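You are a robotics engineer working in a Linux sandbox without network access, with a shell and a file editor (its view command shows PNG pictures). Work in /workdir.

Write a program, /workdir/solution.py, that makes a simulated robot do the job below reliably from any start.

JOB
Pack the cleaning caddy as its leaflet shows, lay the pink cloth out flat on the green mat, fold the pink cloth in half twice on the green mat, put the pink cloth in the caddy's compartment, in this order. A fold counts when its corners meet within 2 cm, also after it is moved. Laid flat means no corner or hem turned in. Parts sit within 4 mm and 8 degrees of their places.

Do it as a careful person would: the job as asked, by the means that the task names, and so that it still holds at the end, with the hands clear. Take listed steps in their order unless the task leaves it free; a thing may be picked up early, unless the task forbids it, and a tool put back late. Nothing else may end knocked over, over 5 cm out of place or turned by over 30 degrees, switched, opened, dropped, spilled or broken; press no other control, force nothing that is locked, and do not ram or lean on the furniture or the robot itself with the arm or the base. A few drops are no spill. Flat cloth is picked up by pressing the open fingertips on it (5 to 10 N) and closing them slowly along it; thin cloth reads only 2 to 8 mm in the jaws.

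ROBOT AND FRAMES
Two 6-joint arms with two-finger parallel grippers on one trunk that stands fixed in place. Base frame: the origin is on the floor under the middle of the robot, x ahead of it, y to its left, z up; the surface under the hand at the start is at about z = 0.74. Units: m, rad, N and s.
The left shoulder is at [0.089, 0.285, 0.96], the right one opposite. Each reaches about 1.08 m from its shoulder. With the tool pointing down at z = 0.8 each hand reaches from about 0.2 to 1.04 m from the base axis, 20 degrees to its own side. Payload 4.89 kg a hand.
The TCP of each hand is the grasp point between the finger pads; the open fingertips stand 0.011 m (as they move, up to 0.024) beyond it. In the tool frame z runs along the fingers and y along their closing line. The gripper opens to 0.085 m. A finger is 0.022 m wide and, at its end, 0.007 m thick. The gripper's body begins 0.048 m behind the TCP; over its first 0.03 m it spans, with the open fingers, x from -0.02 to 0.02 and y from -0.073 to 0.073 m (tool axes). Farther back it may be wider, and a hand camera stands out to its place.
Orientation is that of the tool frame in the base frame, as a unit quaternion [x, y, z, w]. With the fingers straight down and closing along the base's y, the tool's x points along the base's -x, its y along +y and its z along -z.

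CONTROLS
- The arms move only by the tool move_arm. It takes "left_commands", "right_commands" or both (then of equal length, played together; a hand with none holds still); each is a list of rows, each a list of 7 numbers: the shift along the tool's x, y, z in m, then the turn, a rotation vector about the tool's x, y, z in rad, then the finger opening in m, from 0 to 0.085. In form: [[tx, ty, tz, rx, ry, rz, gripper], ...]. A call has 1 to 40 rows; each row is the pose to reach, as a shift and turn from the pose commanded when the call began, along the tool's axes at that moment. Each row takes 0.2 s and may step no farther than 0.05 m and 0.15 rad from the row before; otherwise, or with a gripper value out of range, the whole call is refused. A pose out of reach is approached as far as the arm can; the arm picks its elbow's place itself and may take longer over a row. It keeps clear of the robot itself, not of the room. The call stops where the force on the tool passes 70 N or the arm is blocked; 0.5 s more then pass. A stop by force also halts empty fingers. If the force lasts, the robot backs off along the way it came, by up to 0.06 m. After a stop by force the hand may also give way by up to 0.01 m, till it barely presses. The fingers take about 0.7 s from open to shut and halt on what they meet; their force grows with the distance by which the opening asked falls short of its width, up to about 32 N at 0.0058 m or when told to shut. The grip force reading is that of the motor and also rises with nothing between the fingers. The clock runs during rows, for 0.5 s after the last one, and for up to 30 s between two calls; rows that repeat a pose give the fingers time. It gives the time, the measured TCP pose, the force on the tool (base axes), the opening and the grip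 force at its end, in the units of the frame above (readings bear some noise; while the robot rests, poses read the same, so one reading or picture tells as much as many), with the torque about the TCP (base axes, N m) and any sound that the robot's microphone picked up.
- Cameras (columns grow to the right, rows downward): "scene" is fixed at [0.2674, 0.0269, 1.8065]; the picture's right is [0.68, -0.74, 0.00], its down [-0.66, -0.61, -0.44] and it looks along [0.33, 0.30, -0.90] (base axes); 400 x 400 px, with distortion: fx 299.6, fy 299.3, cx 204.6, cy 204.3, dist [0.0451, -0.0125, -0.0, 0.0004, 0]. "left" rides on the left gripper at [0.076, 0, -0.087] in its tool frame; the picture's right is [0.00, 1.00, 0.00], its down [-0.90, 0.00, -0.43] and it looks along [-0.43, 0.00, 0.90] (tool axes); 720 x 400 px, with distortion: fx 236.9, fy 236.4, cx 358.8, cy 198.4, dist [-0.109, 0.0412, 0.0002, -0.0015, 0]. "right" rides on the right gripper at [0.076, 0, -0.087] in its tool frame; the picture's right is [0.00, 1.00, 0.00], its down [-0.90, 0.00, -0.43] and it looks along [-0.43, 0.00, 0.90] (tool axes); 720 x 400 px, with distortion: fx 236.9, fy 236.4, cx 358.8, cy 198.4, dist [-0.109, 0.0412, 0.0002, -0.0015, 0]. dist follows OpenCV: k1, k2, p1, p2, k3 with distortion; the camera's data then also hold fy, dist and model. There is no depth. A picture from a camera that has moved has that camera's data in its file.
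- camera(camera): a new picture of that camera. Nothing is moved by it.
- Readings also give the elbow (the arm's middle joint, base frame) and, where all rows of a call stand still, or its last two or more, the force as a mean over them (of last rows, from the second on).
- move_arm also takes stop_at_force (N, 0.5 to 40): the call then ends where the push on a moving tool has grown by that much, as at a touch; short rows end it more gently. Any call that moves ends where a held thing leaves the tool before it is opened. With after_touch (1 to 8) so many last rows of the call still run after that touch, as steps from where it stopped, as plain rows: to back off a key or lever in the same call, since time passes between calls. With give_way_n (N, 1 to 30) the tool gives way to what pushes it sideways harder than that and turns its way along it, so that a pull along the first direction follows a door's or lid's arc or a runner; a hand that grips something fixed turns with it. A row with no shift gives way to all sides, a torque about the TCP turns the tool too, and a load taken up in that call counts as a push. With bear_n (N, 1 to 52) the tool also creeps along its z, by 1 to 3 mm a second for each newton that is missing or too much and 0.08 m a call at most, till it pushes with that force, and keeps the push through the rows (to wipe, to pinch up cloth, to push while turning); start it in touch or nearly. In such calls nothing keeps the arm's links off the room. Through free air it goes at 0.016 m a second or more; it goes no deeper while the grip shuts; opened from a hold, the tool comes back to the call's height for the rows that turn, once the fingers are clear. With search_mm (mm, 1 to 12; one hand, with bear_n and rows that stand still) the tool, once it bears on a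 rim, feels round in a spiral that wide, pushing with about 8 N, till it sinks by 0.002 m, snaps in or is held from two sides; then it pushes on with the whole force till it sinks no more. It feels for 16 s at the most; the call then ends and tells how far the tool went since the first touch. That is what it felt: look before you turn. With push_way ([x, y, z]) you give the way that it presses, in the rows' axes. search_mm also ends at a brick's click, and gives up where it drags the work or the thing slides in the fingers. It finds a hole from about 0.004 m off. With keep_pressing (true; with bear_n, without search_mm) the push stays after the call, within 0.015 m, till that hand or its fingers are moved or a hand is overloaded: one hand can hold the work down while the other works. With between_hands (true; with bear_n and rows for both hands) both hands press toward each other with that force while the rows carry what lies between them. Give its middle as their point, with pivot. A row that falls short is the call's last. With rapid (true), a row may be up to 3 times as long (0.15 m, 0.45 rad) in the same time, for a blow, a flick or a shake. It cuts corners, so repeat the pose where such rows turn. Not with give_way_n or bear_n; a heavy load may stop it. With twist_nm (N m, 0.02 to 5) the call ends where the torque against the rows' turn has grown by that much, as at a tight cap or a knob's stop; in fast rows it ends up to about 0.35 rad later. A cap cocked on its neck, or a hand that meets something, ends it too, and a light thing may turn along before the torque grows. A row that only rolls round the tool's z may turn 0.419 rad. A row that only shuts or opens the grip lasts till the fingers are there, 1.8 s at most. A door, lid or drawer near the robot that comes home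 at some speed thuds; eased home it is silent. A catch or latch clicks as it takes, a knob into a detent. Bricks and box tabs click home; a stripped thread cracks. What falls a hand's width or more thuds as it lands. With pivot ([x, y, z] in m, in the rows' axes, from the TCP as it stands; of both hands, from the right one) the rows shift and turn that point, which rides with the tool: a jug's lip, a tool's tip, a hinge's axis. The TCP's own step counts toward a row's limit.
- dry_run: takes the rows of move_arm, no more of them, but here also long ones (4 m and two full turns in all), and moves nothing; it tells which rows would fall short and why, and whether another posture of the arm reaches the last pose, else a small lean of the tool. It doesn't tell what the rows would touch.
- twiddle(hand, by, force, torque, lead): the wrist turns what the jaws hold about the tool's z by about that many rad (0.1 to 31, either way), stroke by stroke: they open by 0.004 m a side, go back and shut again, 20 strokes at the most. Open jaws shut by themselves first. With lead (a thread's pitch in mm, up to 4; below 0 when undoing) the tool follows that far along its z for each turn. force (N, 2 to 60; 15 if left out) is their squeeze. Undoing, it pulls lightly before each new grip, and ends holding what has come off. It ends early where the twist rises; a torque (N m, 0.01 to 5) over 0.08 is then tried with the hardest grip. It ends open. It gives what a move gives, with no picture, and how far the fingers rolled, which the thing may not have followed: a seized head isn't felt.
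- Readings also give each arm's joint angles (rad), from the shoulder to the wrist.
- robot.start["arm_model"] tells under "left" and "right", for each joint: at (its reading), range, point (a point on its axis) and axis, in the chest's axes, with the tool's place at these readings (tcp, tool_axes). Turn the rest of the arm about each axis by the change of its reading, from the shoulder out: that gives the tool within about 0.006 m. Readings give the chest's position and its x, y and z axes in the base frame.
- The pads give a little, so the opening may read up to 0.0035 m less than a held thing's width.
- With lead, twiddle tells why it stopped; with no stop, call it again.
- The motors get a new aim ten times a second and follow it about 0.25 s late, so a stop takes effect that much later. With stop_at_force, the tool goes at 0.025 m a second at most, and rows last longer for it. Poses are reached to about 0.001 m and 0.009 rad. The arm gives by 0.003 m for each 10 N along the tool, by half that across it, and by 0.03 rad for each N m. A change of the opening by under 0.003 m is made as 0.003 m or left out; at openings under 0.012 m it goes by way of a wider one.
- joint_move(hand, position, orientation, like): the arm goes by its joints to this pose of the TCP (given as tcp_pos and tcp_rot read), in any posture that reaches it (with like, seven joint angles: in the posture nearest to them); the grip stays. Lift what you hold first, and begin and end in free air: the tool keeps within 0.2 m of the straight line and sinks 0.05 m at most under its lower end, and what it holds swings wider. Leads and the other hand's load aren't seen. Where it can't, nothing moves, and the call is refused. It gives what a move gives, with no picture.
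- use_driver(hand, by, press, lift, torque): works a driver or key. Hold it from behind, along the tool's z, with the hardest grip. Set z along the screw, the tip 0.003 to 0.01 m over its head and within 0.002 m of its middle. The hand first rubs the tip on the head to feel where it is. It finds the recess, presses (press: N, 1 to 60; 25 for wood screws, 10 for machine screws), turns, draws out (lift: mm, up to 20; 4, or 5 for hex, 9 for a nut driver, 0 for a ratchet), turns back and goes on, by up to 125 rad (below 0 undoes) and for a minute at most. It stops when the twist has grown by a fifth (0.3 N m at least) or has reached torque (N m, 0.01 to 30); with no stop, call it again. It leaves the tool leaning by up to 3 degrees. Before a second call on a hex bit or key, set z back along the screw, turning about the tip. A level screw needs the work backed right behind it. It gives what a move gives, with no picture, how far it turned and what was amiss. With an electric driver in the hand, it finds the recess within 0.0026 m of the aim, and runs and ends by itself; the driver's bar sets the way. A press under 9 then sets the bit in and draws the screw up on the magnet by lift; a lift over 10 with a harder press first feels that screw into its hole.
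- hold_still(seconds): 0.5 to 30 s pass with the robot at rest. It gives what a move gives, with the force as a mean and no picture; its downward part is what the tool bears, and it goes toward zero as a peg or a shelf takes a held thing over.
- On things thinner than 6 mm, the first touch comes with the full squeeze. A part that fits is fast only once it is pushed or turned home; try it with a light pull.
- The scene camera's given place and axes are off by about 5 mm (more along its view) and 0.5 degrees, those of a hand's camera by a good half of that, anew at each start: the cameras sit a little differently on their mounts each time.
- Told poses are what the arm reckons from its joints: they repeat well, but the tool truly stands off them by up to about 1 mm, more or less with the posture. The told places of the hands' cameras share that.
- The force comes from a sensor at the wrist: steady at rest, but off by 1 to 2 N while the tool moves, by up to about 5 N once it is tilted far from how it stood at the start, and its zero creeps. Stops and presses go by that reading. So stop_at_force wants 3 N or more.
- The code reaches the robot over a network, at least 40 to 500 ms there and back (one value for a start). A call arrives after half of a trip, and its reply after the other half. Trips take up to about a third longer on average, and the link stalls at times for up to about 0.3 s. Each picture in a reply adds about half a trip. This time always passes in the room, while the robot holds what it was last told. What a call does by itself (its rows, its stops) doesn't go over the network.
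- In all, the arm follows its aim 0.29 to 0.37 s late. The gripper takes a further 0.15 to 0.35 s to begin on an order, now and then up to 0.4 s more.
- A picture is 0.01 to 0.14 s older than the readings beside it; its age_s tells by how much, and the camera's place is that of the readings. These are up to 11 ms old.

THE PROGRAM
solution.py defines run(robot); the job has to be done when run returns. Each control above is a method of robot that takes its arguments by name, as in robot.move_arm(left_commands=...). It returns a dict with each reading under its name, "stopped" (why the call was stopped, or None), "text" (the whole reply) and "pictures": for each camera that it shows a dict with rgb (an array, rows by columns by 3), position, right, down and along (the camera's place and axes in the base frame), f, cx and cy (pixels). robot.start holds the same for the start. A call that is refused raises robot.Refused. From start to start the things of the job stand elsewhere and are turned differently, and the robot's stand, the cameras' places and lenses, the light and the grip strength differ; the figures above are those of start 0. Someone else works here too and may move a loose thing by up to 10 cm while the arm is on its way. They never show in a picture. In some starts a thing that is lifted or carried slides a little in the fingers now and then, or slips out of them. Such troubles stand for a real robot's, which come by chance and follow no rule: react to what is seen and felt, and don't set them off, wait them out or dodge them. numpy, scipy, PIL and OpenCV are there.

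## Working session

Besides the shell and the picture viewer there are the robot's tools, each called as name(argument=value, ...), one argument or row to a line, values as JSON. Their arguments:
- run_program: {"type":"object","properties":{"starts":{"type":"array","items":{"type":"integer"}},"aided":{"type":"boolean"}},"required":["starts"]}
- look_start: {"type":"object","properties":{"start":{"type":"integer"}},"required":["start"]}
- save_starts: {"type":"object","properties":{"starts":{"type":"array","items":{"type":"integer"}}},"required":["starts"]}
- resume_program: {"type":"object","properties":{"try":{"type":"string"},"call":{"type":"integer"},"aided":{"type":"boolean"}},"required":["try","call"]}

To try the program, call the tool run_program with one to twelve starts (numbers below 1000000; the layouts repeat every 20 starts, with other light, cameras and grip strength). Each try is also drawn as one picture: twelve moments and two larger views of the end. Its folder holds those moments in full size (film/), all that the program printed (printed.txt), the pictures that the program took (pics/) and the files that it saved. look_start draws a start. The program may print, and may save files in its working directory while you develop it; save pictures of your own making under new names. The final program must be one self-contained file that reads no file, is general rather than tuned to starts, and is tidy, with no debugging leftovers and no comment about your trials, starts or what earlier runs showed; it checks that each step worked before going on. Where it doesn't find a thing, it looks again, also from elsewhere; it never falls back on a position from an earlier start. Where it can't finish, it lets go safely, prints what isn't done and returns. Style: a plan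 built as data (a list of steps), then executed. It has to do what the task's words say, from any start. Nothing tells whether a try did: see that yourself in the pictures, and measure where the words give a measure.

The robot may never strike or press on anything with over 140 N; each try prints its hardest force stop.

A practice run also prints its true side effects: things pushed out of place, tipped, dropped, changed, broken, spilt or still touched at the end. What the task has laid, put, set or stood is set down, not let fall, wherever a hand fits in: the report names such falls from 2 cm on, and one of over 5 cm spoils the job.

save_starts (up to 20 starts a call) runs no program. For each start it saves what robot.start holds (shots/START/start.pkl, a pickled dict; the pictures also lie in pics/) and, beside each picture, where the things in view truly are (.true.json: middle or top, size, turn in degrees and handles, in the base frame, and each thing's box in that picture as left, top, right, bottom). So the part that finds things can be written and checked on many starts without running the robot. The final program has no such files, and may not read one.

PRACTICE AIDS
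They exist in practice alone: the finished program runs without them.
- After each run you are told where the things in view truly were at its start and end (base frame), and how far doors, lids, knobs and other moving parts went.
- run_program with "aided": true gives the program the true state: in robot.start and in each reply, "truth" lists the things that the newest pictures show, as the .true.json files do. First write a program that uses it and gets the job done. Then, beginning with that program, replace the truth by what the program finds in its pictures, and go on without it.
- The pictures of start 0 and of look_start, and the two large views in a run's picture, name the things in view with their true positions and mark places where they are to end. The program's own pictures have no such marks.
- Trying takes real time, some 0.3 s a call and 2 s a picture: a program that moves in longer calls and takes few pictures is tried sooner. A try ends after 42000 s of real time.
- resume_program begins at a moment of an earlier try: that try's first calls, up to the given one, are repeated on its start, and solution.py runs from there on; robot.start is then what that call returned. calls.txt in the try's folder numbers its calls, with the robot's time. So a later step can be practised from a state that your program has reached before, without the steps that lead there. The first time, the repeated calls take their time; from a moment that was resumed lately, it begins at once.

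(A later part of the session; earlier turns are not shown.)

run_program(
  starts=[300,301,302,303,304,305,306,307,308,309,310,311],
  aided=true,
)

```text
start 300: the program ran to its end; ended at 873 s after 328 calls; force stops 0; side effects: none; picture: runs/032_start300/film.png
truly, at the start (base frame, m): alcohol bottle middle [0.468, 0.598, 0.789], turned -179.0 degrees; contact cleaner can middle [0.588, 0.187, 0.792], turned 20.0 degrees; swab tube middle [0.496, 0.525, 0.785], turned 4.0 degrees; flux pen middle [0.533, 0.389, 0.799], turned -90.0 degrees; grease pot middle [0.545, 0.267, 0.765], turned 113.0 degrees; solder tube middle [0.561, 0.494, 0.783], turned -114.0 degrees; pink cloth middle [0.78, 0.014, 0.76], its own corners [[0.758, -0.008, 0.741], [0.719, 0.051, 0.759], [0.707, 0.01, 0.761], [0.876, -0.089, 0.741]], 24% lying open; green mat top [0.798, -0.012, 0.74], turned 90.0 degrees; caddy's compartment top [0.71, 0.373, 0.745], turned 90.0 degrees; direction contact pad middle [0.523, -0.25, 0.75], turned -90.0 degrees; cleaning caddy middle [0.71, 0.435, 0.755], turned -90.0 degrees; direction key middle [0.713, -0.265, 0.747], turned -90.0 degrees; menu key middle [0.773, -0.215, 0.747], turned -90.0 degrees; front shell middle [0.613, -0.315, 0.752], turned -90.0 degrees; button contact pad middle [0.523, -0.325, 0.75], turned -90.0 degrees; menu key middle [0.773, -0.265, 0.747], turned -90.0 degrees
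truly, at the end (base frame, m): alcohol bottle middle [0.775, 0.565, 0.794], turned -169.0 degrees; contact cleaner can middle [0.776, 0.506, 0.797], turned 20.0 degrees; swab tube middle [0.71, 0.566, 0.79], turned 5.0 degrees; flux pen middle [0.711, 0.507, 0.804], turned -90.0 degrees; grease pot middle [0.644, 0.565, 0.77], turned 114.0 degrees; solder tube middle [0.644, 0.508, 0.788], turned -115.0 degrees; pink cloth middle [0.625, 0.042, 0.743], its own corners [[0.481, -0.105, 0.741], [0.49, 0.177, 0.741], [0.765, 0.195, 0.745], [0.77, -0.097, 0.745]], 94% lying open; green mat top [0.798, -0.012, 0.74], turned 90.0 degrees; caddy's compartment top [0.71, 0.373, 0.745], turned 90.0 degrees; button contact pad middle [0.523, -0.325, 0.75], turned -90.0 degrees; direction contact pad middle [0.523, -0.25, 0.75], turned -90.0 degrees; menu contact pad middle [0.523, -0.395, 0.75], turned -90.0 degrees; front shell middle [0.613, -0.315, 0.752], turned -90.0 degrees; pad circuit board middle [0.523, -0.53, 0.753], turned -90.0 degrees; back shell middle [0.613, -0.52, 0.748], turned -90.0 degrees; cleaning caddy middle [0.71, 0.435, 0.755], turned -90.0 degrees
Could not fold the cloth in half: a hand has fallen short of its place.
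Could not lay the cloth out flat: the cloth does not come to lie flat.
Not done: lay the cloth out flat; fold the cloth in half; fold the cloth in half again; put the cloth in the compartment.

start 301: the program ran to its end; ended at 807 s after 299 calls; force stops 0; side effects: none; picture: runs/032_start301/film.png
truly, at the start (base frame, m): alcohol bottle middle [0.556, 0.574, 0.789], turned -53.0 degrees; contact cleaner can middle [0.526, 0.287, 0.792], turned 127.0 degrees; swab tube middle [0.489, 0.531, 0.785], turned -112.0 degrees; flux pen middle [0.533, 0.389, 0.799], turned -90.0 degrees; grease pot middle [0.519, 0.069, 0.765], turned -143.0 degrees; solder tube middle [0.729, 0.187, 0.783], turned 54.0 degrees; pink cloth middle [0.771, -0.018, 0.759], its own corners [[0.732, -0.047, 0.741], [0.704, 0.018, 0.761], [0.694, -0.006, 0.764], [0.894, -0.104, 0.754]], 24% lying open; green mat top [0.798, -0.012, 0.74], turned 90.0 degrees; caddy's compartment top [0.71, 0.373, 0.745], turned 90.0 degrees; direction contact pad middle [0.523, -0.25, 0.75], turned -90.0 degrees; cleaning caddy middle [0.71, 0.435, 0.755], turned -90.0 degrees; direction key middle [0.713, -0.265, 0.747], turned -90.0 degrees; menu key middle [0.773, -0.215, 0.747], turned -90.0 degrees; front shell middle [0.613, -0.315, 0.752], turned -90.0 degrees; button contact pad middle [0.523, -0.325, 0.75], turned -90.0 degrees; menu key middle [0.773, -0.265, 0.747], turned -90.0 degrees
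truly, at the end (base frame, m): alcohol bottle middle [0.775, 0.566, 0.794], turned -53.0 degrees; contact cleaner can middle [0.775, 0.507, 0.797], turned 127.0 degrees; swab tube middle [0.709, 0.565, 0.79], turned -112.0 degrees; flux pen middle [0.71, 0.507, 0.804], turned -90.0 degrees; grease pot middle [0.643, 0.565, 0.77], turned -143.0 degrees; solder tube middle [0.644, 0.507, 0.788], turned 54.0 degrees; pink cloth middle [0.591, 0.033, 0.742], its own corners [[0.45, 0.191, 0.741], [0.443, -0.101, 0.753], [0.733, -0.124, 0.746], [0.721, 0.145, 0.741]], 98% lying open; green mat top [0.798, -0.012, 0.74], turned 90.0 degrees; caddy's compartment top [0.71, 0.373, 0.745], turned 90.0 degrees; button contact pad middle [0.523, -0.325, 0.75], turned -90.0 degrees; direction contact pad middle [0.523, -0.25, 0.75], turned -90.0 degrees; menu contact pad middle [0.523, -0.395, 0.75], turned -90.0 degrees; front shell middle [0.613, -0.315, 0.752], turned -90.0 degrees; pad circuit board middle [0.523, -0.53, 0.753], turned -90.0 degrees; back shell middle [0.613, -0.52, 0.748], turned -90.0 degrees; cleaning caddy middle [0.71, 0.435, 0.755], turned -90.0 degrees
Could not fold the cloth in half: a hand has fallen short of its place.
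Could not lay the cloth out flat: the cloth does not come to lie flat.
Not done: lay the cloth out flat; fold the cloth in half; fold the cloth in half again; put the cloth in the compartment.

start 302: the program ran to its end; ended at 122 s after 63 calls; force stops 0; side effects: none; picture: runs/032_start302/film.png
truly, at the start (base frame, m): alcohol bottle middle [0.548, 0.44, 0.789], turned -34.0 degrees; contact cleaner can middle [0.542, 0.143, 0.792], turned -163.0 degrees; swab tube middle [0.501, 0.555, 0.785], turned -142.0 degrees; flux pen middle [0.533, 0.389, 0.799], turned -90.0 degrees; grease pot middle [0.53, 0.285, 0.765], turned -97.0 degrees; solder tube middle [0.477, 0.499, 0.783], turned 143.0 degrees; pink cloth middle [0.769, 0.061, 0.759], its own corners [[0.75, 0.043, 0.741], [0.699, 0.087, 0.757], [0.684, 0.059, 0.756], [0.891, -0.023, 0.742]], 24% lying open; green mat top [0.798, -0.012, 0.74], turned 90.0 degrees; caddy's compartment top [0.71, 0.373, 0.745], turned 90.0 degrees; cleaning caddy middle [0.71, 0.435, 0.755], turned -90.0 degrees; direction contact pad middle [0.523, -0.25, 0.75], turned -90.0 degrees; direction key middle [0.713, -0.265, 0.747], turned -90.0 degrees; front shell middle [0.613, -0.315, 0.752], turned -90.0 degrees; button contact pad middle [0.523, -0.325, 0.75], turned -90.0 degrees; menu key middle [0.773, -0.215, 0.747], turned -90.0 degrees; menu key middle [0.773, -0.265, 0.747], turned -90.0 degrees
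truly, at the end (base frame, m): alcohol bottle middle [0.778, 0.564, 0.794], turned -86.0 degrees; contact cleaner can middle [0.733, 0.3, 0.764], turned -103.0 degrees; flux pen middle [0.533, 0.389, 0.799], turned -90.0 degrees; grease pot middle [0.53, 0.285, 0.765], turned -97.0 degrees; pink cloth middle [0.769, 0.061, 0.759], its own corners [[0.75, 0.043, 0.741], [0.699, 0.087, 0.757], [0.684, 0.059, 0.756], [0.891, -0.023, 0.742]], 24% lying open; green mat top [0.798, -0.012, 0.74], turned 90.0 degrees; caddy's compartment top [0.711, 0.373, 0.745], turned 90.0 degrees; leaflet middle [0.978, 0.38, 0.873], turned -85.0 degrees; cleaning caddy middle [0.711, 0.435, 0.755], turned -90.0 degrees; button contact pad middle [0.523, -0.325, 0.75], turned -90.0 degrees; direction contact pad middle [0.523, -0.25, 0.75], turned -90.0 degrees; menu contact pad middle [0.523, -0.395, 0.75], turned -90.0 degrees; front shell middle [0.613, -0.315, 0.752], turned -90.0 degrees; pad circuit board middle [0.523, -0.53, 0.753], turned -90.0 degrees; direction key middle [0.713, -0.265, 0.747], turned -90.0 degrees; back shell middle [0.613, -0.52, 0.748], turned -90.0 degrees
Could not pack the contact cleaner can: stopped in row 8 (left hand): the held thing left the tool; the commanded pose is now the measured one.
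Could not pack the contact cleaner can: could not get the fingers round the contact cleaner can.
Could not pack the contact cleaner can: the caddy is not to be seen.
Could not pack the contact cleaner can: the caddy is not to be seen.
Not done: pack the contact cleaner can; pack the swab tube; pack the flux pen; pack the grease pot; pack the solder tube; find room for the cloth; lay the cloth out flat; fold the cloth in half; fold the cloth in half again; put the cloth in the compartment.

start 303: the program ran to its end; ended at 833 s after 306 calls; force stops 0; side effects: none; picture: runs/032_start303/film.png
truly, at the start (base frame, m): alcohol bottle middle [0.509, 0.174, 0.789], turned -70.0 degrees; contact cleaner can middle [0.55, 0.06, 0.792], turned -107.0 degrees; swab tube middle [0.492, 0.515, 0.785], turned 155.0 degrees; flux pen middle [0.483, 0.339, 0.799], turned -90.0 degrees; grease pot middle [0.446, 0.113, 0.765], turned -7.0 degrees; solder tube middle [0.448, 0.266, 0.783], turned -85.0 degrees; pink cloth middle [0.635, -0.038, 0.762], its own corners [[0.591, -0.067, 0.741], [0.586, 0.031, 0.758], [0.577, 0.021, 0.761], [0.727, -0.13, 0.741]], 23% lying open; green mat top [0.748, -0.062, 0.74], turned 90.0 degrees; caddy's compartment top [0.66, 0.323, 0.745], turned 90.0 degrees; cleaning caddy middle [0.66, 0.385, 0.755], turned -90.0 degrees; direction contact pad middle [0.473, -0.3, 0.75], turned -90.0 degrees; menu key middle [0.723, -0.265, 0.747], turned -90.0 degrees; direction key middle [0.663, -0.315, 0.747], turned -90.0 degrees; menu key middle [0.723, -0.315, 0.747], turned -90.0 degrees; front shell middle [0.563, -0.365, 0.752], turned -90.0 degrees; button contact pad middle [0.473, -0.375, 0.75], turned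 -90.0 degrees
truly, at the end (base frame, m): alcohol bottle middle [0.727, 0.516, 0.794], turned -69.0 degrees; contact cleaner can middle [0.729, 0.457, 0.797], turned -106.0 degrees; swab tube middle [0.661, 0.513, 0.79], turned 157.0 degrees; flux pen middle [0.663, 0.456, 0.804], turned -84.0 degrees; grease pot middle [0.595, 0.513, 0.77], turned -3.0 degrees; solder tube middle [0.597, 0.454, 0.788], turned -82.0 degrees; pink cloth middle [0.67, -0.033, 0.745], its own corners [[0.787, -0.213, 0.741], [0.727, 0.019, 0.741], [0.482, 0.065, 0.741], [0.736, 0.007, 0.741]], 47% lying open; green mat top [0.748, -0.062, 0.74], turned 90.0 degrees; caddy's compartment top [0.666, 0.322, 0.745], turned 91.0 degrees; button contact pad middle [0.473, -0.375, 0.75], turned -90.0 degrees; direction contact pad middle [0.473, -0.3, 0.75], turned -90.0 degrees; menu contact pad middle [0.473, -0.445, 0.75], turned -90.0 degrees; front shell middle [0.563, -0.365, 0.752], turned -90.0 degrees; pad circuit board middle [0.473, -0.58, 0.753], turned -90.0 degrees; back shell middle [0.563, -0.57, 0.748], turned -90.0 degrees; cleaning caddy middle [0.665, 0.384, 0.755], turned -89.0 degrees
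Could not fold the cloth in half again: the fold is not neat.
Could not lay the cloth out flat: the cloth does not come to lie flat.
Not done: lay the cloth out flat; fold the cloth in half; fold the cloth in half again; put the cloth in the compartment.

start 304: the program ran to its end; ended at 823 s after 316 calls; force stops 0; side effects: none; picture: runs/032_start304/film.png
truly, at the start (base frame, m): alcohol bottle middle [0.559, 0.608, 0.789], turned 175.0 degrees; contact cleaner can middle [0.557, 0.214, 0.792], turned 102.0 degrees; swab tube middle [0.552, 0.507, 0.785], turned -143.0 degrees; flux pen middle [0.533, 0.439, 0.799], turned -90.0 degrees; grease pot middle [0.47, 0.279, 0.765], turned -25.0 degrees; solder tube middle [0.494, 0.394, 0.783], turned 7.0 degrees; pink cloth middle [0.723, 0.134, 0.76], its own corners [[0.692, 0.104, 0.741], [0.652, 0.162, 0.764], [0.644, 0.14, 0.766], [0.844, 0.056, 0.741]], 24% lying open; green mat top [0.798, 0.038, 0.74], turned 90.0 degrees; caddy's compartment top [0.71, 0.423, 0.745], turned 90.0 degrees; direction contact pad middle [0.523, -0.2, 0.75], turned -90.0 degrees; cleaning caddy middle [0.71, 0.485, 0.755], turned -90.0 degrees; direction key middle [0.713, -0.215, 0.747], turned -90.0 degrees; menu key middle [0.773, -0.165, 0.747], turned -90.0 degrees; front shell middle [0.613, -0.265, 0.752], turned -90.0 degrees; button contact pad middle [0.523, -0.275, 0.75], turned -90.0 degrees; menu key middle [0.773, -0.215, 0.747], turned -90.0 degrees
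truly, at the end (base frame, m): alcohol bottle middle [0.775, 0.63, 0.794], turned 176.0 degrees; contact cleaner can middle [0.776, 0.571, 0.797], turned -64.0 degrees; swab tube middle [0.709, 0.628, 0.79], turned 110.0 degrees; flux pen middle [0.71, 0.57, 0.804], turned -91.0 degrees; grease pot middle [0.643, 0.627, 0.77], turned -22.0 degrees; solder tube middle [0.644, 0.568, 0.788], turned 7.0 degrees; pink cloth middle [0.669, 0.098, 0.753], its own corners [[0.561, -0.013, 0.744], [0.801, -0.038, 0.741], [0.766, 0.198, 0.749], [0.578, 0.237, 0.741]], 59% lying open; green mat top [0.798, 0.038, 0.74], turned 90.0 degrees; caddy's compartment top [0.712, 0.436, 0.745], turned 91.0 degrees; button contact pad middle [0.523, -0.275, 0.75], turned -90.0 degrees; direction contact pad middle [0.523, -0.2, 0.75], turned -90.0 degrees; menu contact pad middle [0.523, -0.345, 0.75], turned -90.0 degrees; front shell middle [0.613, -0.265, 0.752], turned -90.0 degrees; pad circuit board middle [0.523, -0.48, 0.753], turned -90.0 degrees; back shell middle [0.613, -0.47, 0.748], turned -90.0 degrees; cleaning caddy middle [0.711, 0.498, 0.755], turned -89.0 degrees
Could not pack the contact cleaner can: the contact cleaner can has slipped from the fingers.
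Could not pack the contact cleaner can: the contact cleaner can does not go into its well.
Could not pack the contact cleaner can: stopped in row 5 (left hand): the held thing left the tool; the commanded pose is now the measured one.
Could not lay the cloth out flat: the cloth does not come to lie flat.
Not done: lay the cloth out flat; fold the cloth in half; fold the cloth in half again; put the cloth in the compartment.

start 305: the program ran to its end; ended at 241 s after 117 calls; force stops 0; side effects: none; picture: runs/032_start305/film.png
truly, at the start (base frame, m): alcohol bottle middle [0.596, 0.582, 0.789], turned -135.0 degrees; contact cleaner can middle [0.659, 0.295, 0.792], turned 60.0 degrees; swab tube middle [0.631, 0.692, 0.785], turned -57.0 degrees; flux pen middle [0.633, 0.489, 0.799], turned -90.0 degrees; grease pot middle [0.62, 0.424, 0.765], turned 30.0 degrees; solder tube middle [0.588, 0.354, 0.783], turned 53.0 degrees; pink cloth middle [0.833, 0.084, 0.76], its own corners [[0.816, 0.044, 0.741], [0.757, 0.123, 0.751], [0.798, 0.139, 0.789], [0.967, 0.054, 0.741]], 23% lying open; green mat top [0.898, 0.088, 0.74], turned 90.0 degrees; caddy's compartment top [0.81, 0.473, 0.745], turned 90.0 degrees; direction contact pad middle [0.623, -0.15, 0.75], turned -90.0 degrees; button contact pad middle [0.623, -0.225, 0.75], turned -90.0 degrees; front shell middle [0.713, -0.215, 0.752], turned -90.0 degrees; menu contact pad middle [0.623, -0.295, 0.75], turned -90.0 degrees; direction key middle [0.813, -0.165, 0.747], turned -90.0 degrees; menu key middle [0.873, -0.115, 0.747], turned -90.0 degrees; menu key middle [0.873, -0.165, 0.747], turned -90.0 degrees
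truly, at the end (base frame, m): alcohol bottle middle [0.876, 0.666, 0.794], turned -134.0 degrees; contact cleaner can middle [0.877, 0.607, 0.797], turned 59.0 degrees; swab tube middle [0.809, 0.665, 0.79], turned -68.0 degrees; flux pen middle [0.686, 0.529, 0.748], turned -166.0 degrees; grease pot middle [0.62, 0.424, 0.765], turned 30.0 degrees; solder tube middle [0.588, 0.354, 0.783], turned 53.0 degrees; pink cloth middle [0.833, 0.084, 0.76], its own corners [[0.816, 0.044, 0.741], [0.757, 0.123, 0.751], [0.798, 0.139, 0.789], [0.967, 0.054, 0.741]], 23% lying open; green mat top [0.898, 0.088, 0.74], turned 90.0 degrees; caddy's compartment top [0.81, 0.473, 0.745], turned 90.0 degrees; cleaning caddy middle [0.81, 0.535, 0.755], turned -90.0 degrees; menu contact pad middle [0.623, -0.295, 0.75], turned -90.0 degrees; button contact pad middle [0.623, -0.225, 0.75], turned -90.0 degrees; pad circuit board middle [0.623, -0.43, 0.753], turned -90.0 degrees; direction contact pad middle [0.623, -0.15, 0.75], turned -90.0 degrees; leaflet middle [1.086, 0.472, 0.873], turned -84.0 degrees; front shell middle [0.713, -0.215, 0.752], turned -90.0 degrees
Could not pack the flux pen: the flux pen has slipped from the fingers.
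Could not pack the flux pen: could not get the fingers round the flux pen.
Could not pack the flux pen: could not get the fingers round the flux pen.
Could not pack the flux pen: could not get the fingers round the flux pen.
Not done: pack the flux pen; pack the grease pot; pack the solder tube; find room for the cloth; lay the cloth out flat; fold the cloth in half; fold the cloth in half again; put the cloth in the compartment.

start 306: the program ran to its end; ended at 617 s after 245 calls; force stops 2, the hardest at 70 N; side effects: none; picture: runs/032_start306/film.png
truly, at the start (base frame, m): alcohol bottle middle [0.592, 0.543, 0.789], turned 175.0 degrees; contact cleaner can middle [0.684, 0.223, 0.792], turned -151.0 degrees; swab tube middle [0.647, 0.367, 0.785], turned 5.0 degrees; flux pen middle [0.633, 0.439, 0.799], turned -90.0 degrees; grease pot middle [0.771, 0.264, 0.765], turned -105.0 degrees; solder tube middle [0.666, 0.584, 0.783], turned -147.0 degrees; pink cloth middle [0.885, 0.076, 0.759], its own corners [[0.848, 0.04, 0.741], [0.807, 0.097, 0.768], [0.824, 0.052, 0.787], [1.012, 0.019, 0.742]], 23% lying open; green mat top [0.898, 0.038, 0.74], turned 90.0 degrees; caddy's compartment top [0.81, 0.423, 0.745], turned 90.0 degrees; direction contact pad middle [0.623, -0.2, 0.75], turned -90.0 degrees; button contact pad middle [0.623, -0.275, 0.75], turned -90.0 degrees; front shell middle [0.713, -0.265, 0.752], turned -90.0 degrees; menu contact pad middle [0.623, -0.345, 0.75], turned -90.0 degrees; direction key middle [0.813, -0.215, 0.747], turned -90.0 degrees; cleaning caddy middle [0.81, 0.485, 0.755], turned -90.0 degrees
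truly, at the end (base frame, m): alcohol bottle middle [0.875, 0.614, 0.794], turned 175.0 degrees; contact cleaner can middle [0.875, 0.557, 0.797], turned -151.0 degrees; swab tube middle [0.809, 0.615, 0.79], turned 4.0 degrees; flux pen middle [0.809, 0.558, 0.804], turned 47.0 degrees; grease pot middle [0.743, 0.615, 0.77], turned -105.0 degrees; solder tube middle [0.743, 0.557, 0.788], turned -147.0 degrees; pink cloth middle [0.689, 0.123, 0.743], its own corners [[0.574, -0.032, 0.75], [0.856, 0.005, 0.748], [0.79, 0.276, 0.743], [0.619, 0.243, 0.744]], 80% lying open; green mat top [0.898, 0.038, 0.74], turned 90.0 degrees; caddy's compartment top [0.81, 0.423, 0.745], turned 90.0 degrees; button contact pad middle [0.623, -0.275, 0.75], turned -90.0 degrees; direction contact pad middle [0.623, -0.2, 0.75], turned -90.0 degrees; menu contact pad middle [0.623, -0.345, 0.75], turned -90.0 degrees; front shell middle [0.713, -0.265, 0.752], turned -90.0 degrees; pad circuit board middle [0.623, -0.48, 0.753], turned -90.0 degrees
Could not pack the flux pen: the flux pen has slipped from the fingers.
Could not lay the cloth out flat: the cloth does not come to lie flat.
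Not done: lay the cloth out flat; fold the cloth in half; fold the cloth in half again; put the cloth in the compartment.

start 307: the program ran to its end; ended at 146 s after 74 calls; force stops 0; side effects: none; picture: runs/032_start307/film.png
truly, at the start (base frame, m): alcohol bottle middle [0.602, 0.647, 0.789], turned 172.0 degrees; contact cleaner can middle [0.536, 0.36, 0.792], turned -118.0 degrees; swab tube middle [0.522, 0.45, 0.785], turned 53.0 degrees; flux pen middle [0.583, 0.439, 0.799], turned -90.0 degrees; grease pot middle [0.773, 0.217, 0.765], turned -49.0 degrees; solder tube middle [0.549, 0.534, 0.783], turned -107.0 degrees; pink cloth middle [0.816, 0.102, 0.758], its own corners [[0.789, 0.066, 0.741], [0.746, 0.118, 0.758], [0.727, 0.102, 0.757], [0.958, 0.046, 0.749]], 24% lying open; green mat top [0.848, 0.038, 0.74], turned 90.0 degrees; caddy's compartment top [0.76, 0.423, 0.745], turned 90.0 degrees; direction contact pad middle [0.573, -0.2, 0.75], turned -90.0 degrees; direction key middle [0.763, -0.215, 0.747], turned -90.0 degrees; front shell middle [0.663, -0.265, 0.752], turned -90.0 degrees; menu key middle [0.823, -0.165, 0.747], turned -90.0 degrees; button contact pad middle [0.573, -0.275, 0.75], turned -90.0 degrees; menu key middle [0.823, -0.215, 0.747], turned -90.0 degrees; cleaning caddy middle [0.76, 0.485, 0.755], turned -90.0 degrees
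truly, at the end (base frame, m): alcohol bottle middle [0.825, 0.615, 0.794], turned 172.0 degrees; contact cleaner can middle [0.734, 0.468, 0.764], turned -173.0 degrees; swab tube middle [0.522, 0.45, 0.785], turned 53.0 degrees; flux pen middle [0.583, 0.439, 0.799], turned -90.0 degrees; grease pot middle [0.773, 0.217, 0.765], turned -49.0 degrees; solder tube middle [0.549, 0.534, 0.783], turned -107.0 degrees; pink cloth middle [0.816, 0.102, 0.758], its own corners [[0.789, 0.066, 0.741], [0.746, 0.118, 0.758], [0.727, 0.102, 0.757], [0.958, 0.046, 0.749]], 24% lying open; green mat top [0.848, 0.038, 0.74], turned 90.0 degrees; caddy's compartment top [0.76, 0.423, 0.745], turned 90.0 degrees; cleaning caddy middle [0.76, 0.485, 0.755], turned -90.0 degrees; button contact pad middle [0.573, -0.275, 0.75], turned -90.0 degrees; menu contact pad middle [0.573, -0.345, 0.75], turned -90.0 degrees; direction contact pad middle [0.573, -0.2, 0.75], turned -90.0 degrees; pad circuit board middle [0.573, -0.48, 0.753], turned -90.0 degrees; front shell middle [0.663, -0.265, 0.752], turned -90.0 degrees; back shell middle [0.663, -0.47, 0.748], turned -90.0 degrees
Could not pack the contact cleaner can: stopped in row 11 (left hand): the held thing left the tool; the commanded pose is now the measured one.
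Could not pack the contact cleaner can: no room to grip the contact cleaner can.
Could not pack the contact cleaner can: no room to grip the contact cleaner can.
Could not pack the contact cleaner can: no room to grip the contact cleaner can.
Not done: pack the contact cleaner can; pack the swab tube; pack the flux pen; pack the grease pot; pack the solder tube; find room for the cloth; lay the cloth out flat; fold the cloth in half; fold the cloth in half again; put the cloth in the compartment.

start 308: the program ran to its end; ended at 712 s after 263 calls; force stops 0; side effects: none; picture: runs/032_start308/film.png
truly, at the start (base frame, m): alcohol bottle middle [0.616, 0.551, 0.789], turned -111.0 degrees; contact cleaner can middle [0.58, 0.486, 0.792], turned -77.0 degrees; swab tube middle [0.553, 0.601, 0.785], turned 54.0 degrees; flux pen middle [0.583, 0.439, 0.799], turned -90.0 degrees; grease pot middle [0.593, 0.316, 0.765], turned 77.0 degrees; solder tube middle [0.572, 0.384, 0.783], turned -136.0 degrees; pink cloth middle [0.782, 0.136, 0.761], its own corners [[0.77, 0.103, 0.741], [0.706, 0.165, 0.767], [0.747, 0.081, 0.788], [0.889, 0.092, 0.743]], 22% lying open; green mat top [0.848, 0.038, 0.74], turned 90.0 degrees; caddy's compartment top [0.76, 0.423, 0.745], turned 90.0 degrees; direction contact pad middle [0.573, -0.2, 0.75], turned -90.0 degrees; cleaning caddy middle [0.76, 0.485, 0.755], turned -90.0 degrees; button contact pad middle [0.573, -0.275, 0.75], turned -90.0 degrees; front shell middle [0.663, -0.265, 0.752], turned -90.0 degrees
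truly, at the end (base frame, m): alcohol bottle middle [0.826, 0.613, 0.794], turned 170.0 degrees; contact cleaner can middle [0.825, 0.556, 0.797], turned -77.0 degrees; swab tube middle [0.76, 0.613, 0.79], turned 53.0 degrees; flux pen middle [0.759, 0.556, 0.804], turned -90.0 degrees; grease pot middle [0.694, 0.615, 0.77], turned 76.0 degrees; solder tube middle [0.695, 0.556, 0.788], turned -135.0 degrees; pink cloth middle [0.75, 0.422, 0.757], its own corners [[0.826, 0.479, 0.758], [0.763, 0.436, 0.746], [0.827, 0.49, 0.748], [0.83, 0.476, 0.75]], 25% lying open; green mat top [0.848, 0.038, 0.74], turned 90.0 degrees; caddy's compartment top [0.759, 0.422, 0.745], turned 90.0 degrees; button contact pad middle [0.573, -0.275, 0.75], turned -90.0 degrees; direction contact pad middle [0.573, -0.2, 0.75], turned -90.0 degrees; menu contact pad middle [0.573, -0.345, 0.75], turned -90.0 degrees; front shell middle [0.663, -0.265, 0.752], turned -90.0 degrees; pad circuit board middle [0.573, -0.48, 0.753], turned -90.0 degrees; back shell middle [0.663, -0.47, 0.748], turned -90.0 degrees
Could not lay the cloth out flat: the cloth does not come to lie flat.
Done.

start 309: the program ran to its end; ended at 268 s after 140 calls; force stops 0; side effects: none; picture: runs/032_start309/film.png
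truly, at the start (base frame, m): alcohol bottle middle [0.485, 0.375, 0.789], turned -51.0 degrees; contact cleaner can middle [0.429, 0.465, 0.792], turned 169.0 degrees; swab tube middle [0.512, 0.679, 0.785], turned -27.0 degrees; flux pen middle [0.483, 0.489, 0.799], turned -90.0 degrees; grease pot middle [0.492, 0.178, 0.765], turned 18.0 degrees; solder tube middle [0.594, 0.229, 0.783], turned 138.0 degrees; pink cloth middle [0.726, 0.088, 0.758], its own corners [[0.699, 0.069, 0.741], [0.664, 0.127, 0.769], [0.653, 0.105, 0.769], [0.847, 0.0, 0.743]], 25% lying open; green mat top [0.748, 0.088, 0.74], turned 90.0 degrees; caddy's compartment top [0.66, 0.473, 0.745], turned 90.0 degrees; direction contact pad middle [0.473, -0.15, 0.75], turned -90.0 degrees; cleaning caddy middle [0.66, 0.535, 0.755], turned -90.0 degrees; menu key middle [0.723, -0.115, 0.747], turned -90.0 degrees; direction key middle [0.663, -0.165, 0.747], turned -90.0 degrees; front shell middle [0.563, -0.215, 0.752], turned -90.0 degrees; menu key middle [0.723, -0.165, 0.747], turned -90.0 degrees; button contact pad middle [0.473, -0.225, 0.75], turned -90.0 degrees
truly, at the end (base frame, m): alcohol bottle middle [0.726, 0.664, 0.794], turned -50.0 degrees; contact cleaner can middle [0.726, 0.606, 0.797], turned 169.0 degrees; swab tube middle [0.66, 0.665, 0.79], turned -37.0 degrees; flux pen middle [0.661, 0.606, 0.804], turned -90.0 degrees; grease pot middle [0.549, 0.075, 0.765], turned 45.0 degrees; solder tube middle [0.594, 0.229, 0.783], turned 138.0 degrees; pink cloth middle [0.726, 0.088, 0.758], its own corners [[0.699, 0.069, 0.741], [0.664, 0.127, 0.769], [0.653, 0.105, 0.769], [0.847, 0.0, 0.743]], 25% lying open; green mat top [0.748, 0.088, 0.74],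 turned 90.0 degrees; caddy's compartment top [0.66, 0.473, 0.745], turned 90.0 degrees; menu contact pad middle [0.473, -0.295, 0.75], turned -90.0 degrees; button contact pad middle [0.473, -0.225, 0.75], turned -90.0 degrees; direction contact pad middle [0.473, -0.15, 0.75], turned -90.0 degrees; pad circuit board middle [0.473, -0.43, 0.753], turned -90.0 degrees; front shell middle [0.563, -0.215, 0.752], turned -90.0 degrees; back shell middle [0.563, -0.42, 0.748], turned -90.0 degrees; direction key middle [0.663, -0.165, 0.747], turned -90.0 degrees
Could not pack the grease pot: the grease pot has slipped from the fingers.
Could not pack the grease pot: no room to grip the grease pot.
Could not pack the grease pot: no room to grip the grease pot.
Could not pack the grease pot: no room to grip the grease pot.
Not done: pack the grease pot; pack the solder tube; find room for the cloth; lay the cloth out flat; fold the cloth in half; fold the cloth in half again; put the cloth in the compartment.

start 310: the program ran to its end; ended at 813 s after 283 calls; force stops 0; side effects: none; picture: runs/032_start310/film.png
truly, at the start (base frame, m): alcohol bottle middle [0.438, 0.141, 0.789], turned -151.0 degrees; contact cleaner can middle [0.526, 0.054, 0.792], turned -63.0 degrees; swab tube middle [0.403, 0.429, 0.785], turned -97.0 degrees; flux pen middle [0.433, 0.339, 0.799], turned -90.0 degrees; grease pot middle [0.535, 0.124, 0.765], turned 60.0 degrees; solder tube middle [0.39, 0.257, 0.783], turned -163.0 degrees; pink cloth middle [0.604, -0.081, 0.763], its own corners [[0.604, -0.112, 0.741], [0.526, -0.074, 0.749], [0.594, -0.144, 0.79], [0.744, -0.073, 0.745]], 20% lying open; green mat top [0.698, -0.062, 0.74], turned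 90.0 degrees; caddy's compartment top [0.61, 0.323, 0.745], turned 90.0 degrees; cleaning caddy middle [0.61, 0.385, 0.755], turned -90.0 degrees; menu key middle [0.673, -0.265, 0.747], turned -90.0 degrees; direction key middle [0.613, -0.315, 0.747], turned -90.0 degrees; direction contact pad middle [0.423, -0.3, 0.75], turned -90.0 degrees; menu key middle [0.673, -0.315, 0.747], turned -90.0 degrees; front shell middle [0.513, -0.365, 0.752], turned -90.0 degrees; button contact pad middle [0.423, -0.375, 0.75], turned -90.0 degrees
truly, at the end (base frame, m): alcohol bottle middle [0.676, 0.514, 0.794], turned -150.0 degrees; contact cleaner can middle [0.675, 0.457, 0.797], turned -62.0 degrees; swab tube middle [0.61, 0.514, 0.79], turned -117.0 degrees; flux pen middle [0.61, 0.456, 0.804], turned -90.0 degrees; grease pot middle [0.544, 0.515, 0.77], turned 60.0 degrees; solder tube middle [0.544, 0.457, 0.788], turned -163.0 degrees; pink cloth middle [0.578, -0.052, 0.743], its own corners [[0.43, 0.016, 0.741], [0.706, -0.008, 0.741], [0.724, 0.016, 0.743], [0.446, 0.004, 0.744]], 51% lying open; green mat top [0.698, -0.062, 0.74], turned 90.0 degrees; caddy's compartment top [0.61, 0.323, 0.745], turned 90.0 degrees; button contact pad middle [0.423, -0.375, 0.75], turned -90.0 degrees; direction contact pad middle [0.423, -0.3, 0.75], turned -90.0 degrees; menu contact pad middle [0.423, -0.445, 0.75], turned -90.0 degrees; front shell middle [0.513, -0.365, 0.752], turned -90.0 degrees; pad circuit board middle [0.423, -0.58, 0.753], turned -90.0 degrees; back shell middle [0.513, -0.57, 0.748], turned -90.0 degrees; cleaning caddy middle [0.61, 0.385, 0.755], turned -90.0 degrees
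Could not fold the cloth in half: a hand has fallen short of its place.
Could not fold the cloth in half: a hand has fallen short of its place.
Not done: fold the cloth in half; fold the cloth in half again; put the cloth in the compartment.

start 311: the program ran to its end; ended at 267 s after 129 calls; force stops 0; side effects: none; picture: runs/032_start311/film.png
truly, at the start (base frame, m): alcohol bottle middle [0.492, 0.388, 0.789], turned -75.0 degrees; contact cleaner can middle [0.512, 0.208, 0.792], turned 35.0 degrees; swab tube middle [0.554, 0.534, 0.785], turned 160.0 degrees; flux pen middle [0.533, 0.339, 0.799], turned -90.0 degrees; grease pot middle [0.483, 0.542, 0.765], turned -143.0 degrees; solder tube middle [0.534, 0.463, 0.783], turned -18.0 degrees; pink cloth middle [0.699, 0.017, 0.759], its own corners [[0.676, -0.008, 0.741], [0.634, 0.041, 0.763], [0.62, 0.032, 0.764], [0.797, -0.08, 0.741]], 25% lying open; green mat top [0.798, -0.062, 0.74], turned 90.0 degrees; caddy's compartment top [0.71, 0.323, 0.745], turned 90.0 degrees; direction contact pad middle [0.523, -0.3, 0.75], turned -90.0 degrees; menu key middle [0.773, -0.265, 0.747], turned -90.0 degrees; direction key middle [0.713, -0.315, 0.747], turned -90.0 degrees; menu key middle [0.773, -0.315, 0.747], turned -90.0 degrees; front shell middle [0.613, -0.365, 0.752], turned -90.0 degrees; button contact pad middle [0.523, -0.375, 0.75], turned -90.0 degrees
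truly, at the end (base frame, m): alcohol bottle middle [0.776, 0.515, 0.794], turned -56.0 degrees; contact cleaner can middle [0.775, 0.457, 0.797], turned 35.0 degrees; swab tube middle [0.71, 0.514, 0.79], turned 150.0 degrees; flux pen middle [0.71, 0.456, 0.804], turned -90.0 degrees; grease pot middle [0.644, 0.516, 0.77], turned -173.0 degrees; solder tube middle [0.588, 0.494, 0.751], turned -169.0 degrees; pink cloth middle [0.699, 0.017, 0.759], its own corners [[0.676, -0.008, 0.741], [0.634, 0.041, 0.763], [0.62, 0.032, 0.764], [0.797, -0.08, 0.741]], 25% lying open; green mat top [0.798, -0.062, 0.74], turned 90.0 degrees; caddy's compartment top [0.71, 0.323, 0.745], turned 90.0 degrees; direction contact pad middle [0.523, -0.3, 0.75], turned -90.0 degrees; button contact pad middle [0.523, -0.375, 0.75], turned -90.0 degrees; menu contact pad middle [0.523, -0.445, 0.75], turned -90.0 degrees; front shell middle [0.613, -0.365, 0.752], turned -90.0 degrees; cleaning caddy middle [0.71, 0.385, 0.755], turned -90.0 degrees; direction key middle [0.713, -0.315, 0.747], turned -90.0 degrees; pad circuit board middle [0.523, -0.58, 0.753], turned -90.0 degrees
Could not pack the solder tube: the solder tube has slipped from the fingers.
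Could not pack the solder tube: stopped in row 6 (left hand): the arm was blocked (forearm on something outside); the commanded pose is now the measured one.
Could not pack the solder tube: stopped in row 6 (left hand): the arm was blocked (forearm on something outside); the commanded pose is now the measured one.
Could not pack the solder tube: stopped in row 7 (left hand): the arm was blocked (forearm on something outside); the commanded pose is now the measured one.
Not done: pack the solder tube; find room for the cloth; lay the cloth out flat; fold the cloth in half; fold the cloth in half again; put the cloth in the compartment.
```

```bash
cd /workdir; ls; ls dev; wc -l dev/*.py; ls runs | tail -20
```

```text
__pycache__
dev
my
pics
runs
shots
solution.py
start0
a_core.py
b_room.py
base.py
brief.sh
c_sight.py
camlib.py
d_items.py
e1.py
e2.py
e3.py
e4.py
e5.py
e_common.py
f_bench.py
films.py
g_pack.py
h_outline.py
i_cloth.py
i_cloth_v1.py
i_cloth_v2.py
j_fold.py
k_plan.py
mk.sh
mont.py
notes.py
off.py
r1.py
r2.py
r2b.py
r4.py
r5.py
r6.py
r7.py
short.sh
snaps.py
t1.py
t10.py
t11.py
t12.py
t13.py
t14.py
t15.py
t16.py
t17.py
t18.py
t19.py
t2.py
t20.py
t21.py
t22.py
t23.py
t24.py
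t25.py
t26.py
t3.py
t4.py
t5.py
t6.py
t7.py
t8.py
t9.py
truth.py
v3
v4
w.sh
z_debug.py
zoom.py
   295 dev/a_core.py
    97 dev/b_room.py
    62 dev/base.py
   134 dev/c_sight.py
    22 dev/camlib.py
   162 dev/d_items.py
    24 dev/e1.py
    90 dev/e2.py
    25 dev/e3.py
    21 dev/e4.py
    95 dev/e5.py
    72 dev/e_common.py
   125 dev/f_bench.py
     7 dev/films.py
   175 dev/g_pack.py
    87 dev/h_outline.py
   425 dev/i_cloth.py
   292 dev/i_cloth_v1.py
   321 dev/i_cloth_v2.py
   130 dev/j_fold.py
    57 dev/k_plan.py
    14 dev/mont.py
     9 dev/notes.py
     8 dev/off.py
    12 dev/r1.py
    15 dev/r2.py
     9 dev/r2b.py
    10 dev/r4.py
     7 dev/r5.py
    23 dev/r6.py
     8 dev/r7.py
     9 dev/snaps.py
    11 dev/t1.py
    40 dev/t10.py
    28 dev/t11.py
    22 dev/t12.py
    13 dev/t13.py
    12 dev/t14.py
    29 dev/t15.py
    20 dev/t16.py
    15 dev/t17.py
    38 dev/t18.py
    14 dev/t19.py
    15 dev/t2.py
    22 dev/t20.py
    18 dev/t21.py
    17 dev/t22.py
    24 dev/t23.py
    18 dev/t24.py
    21 dev/t25.py
    13 dev/t26.py
    17 dev/t3.py
    17 dev/t4.py
    25 dev/t5.py
    12 dev/t6.py
    17 dev/t7.py
    38 dev/t8.py
    29 dev/t9.py
     7 dev/truth.py
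    98 dev/z_debug.py
    18 dev/zoom.py
  3510 total
024_start19
025_start19
026_start19
027_start19
028_start19
029_start19
030_start19
031_start19
032_start300
032_start301
032_start302
032_start303
032_start304
032_start305
032_start306
032_start307
032_start308
032_start309
032_start310
032_start311
```

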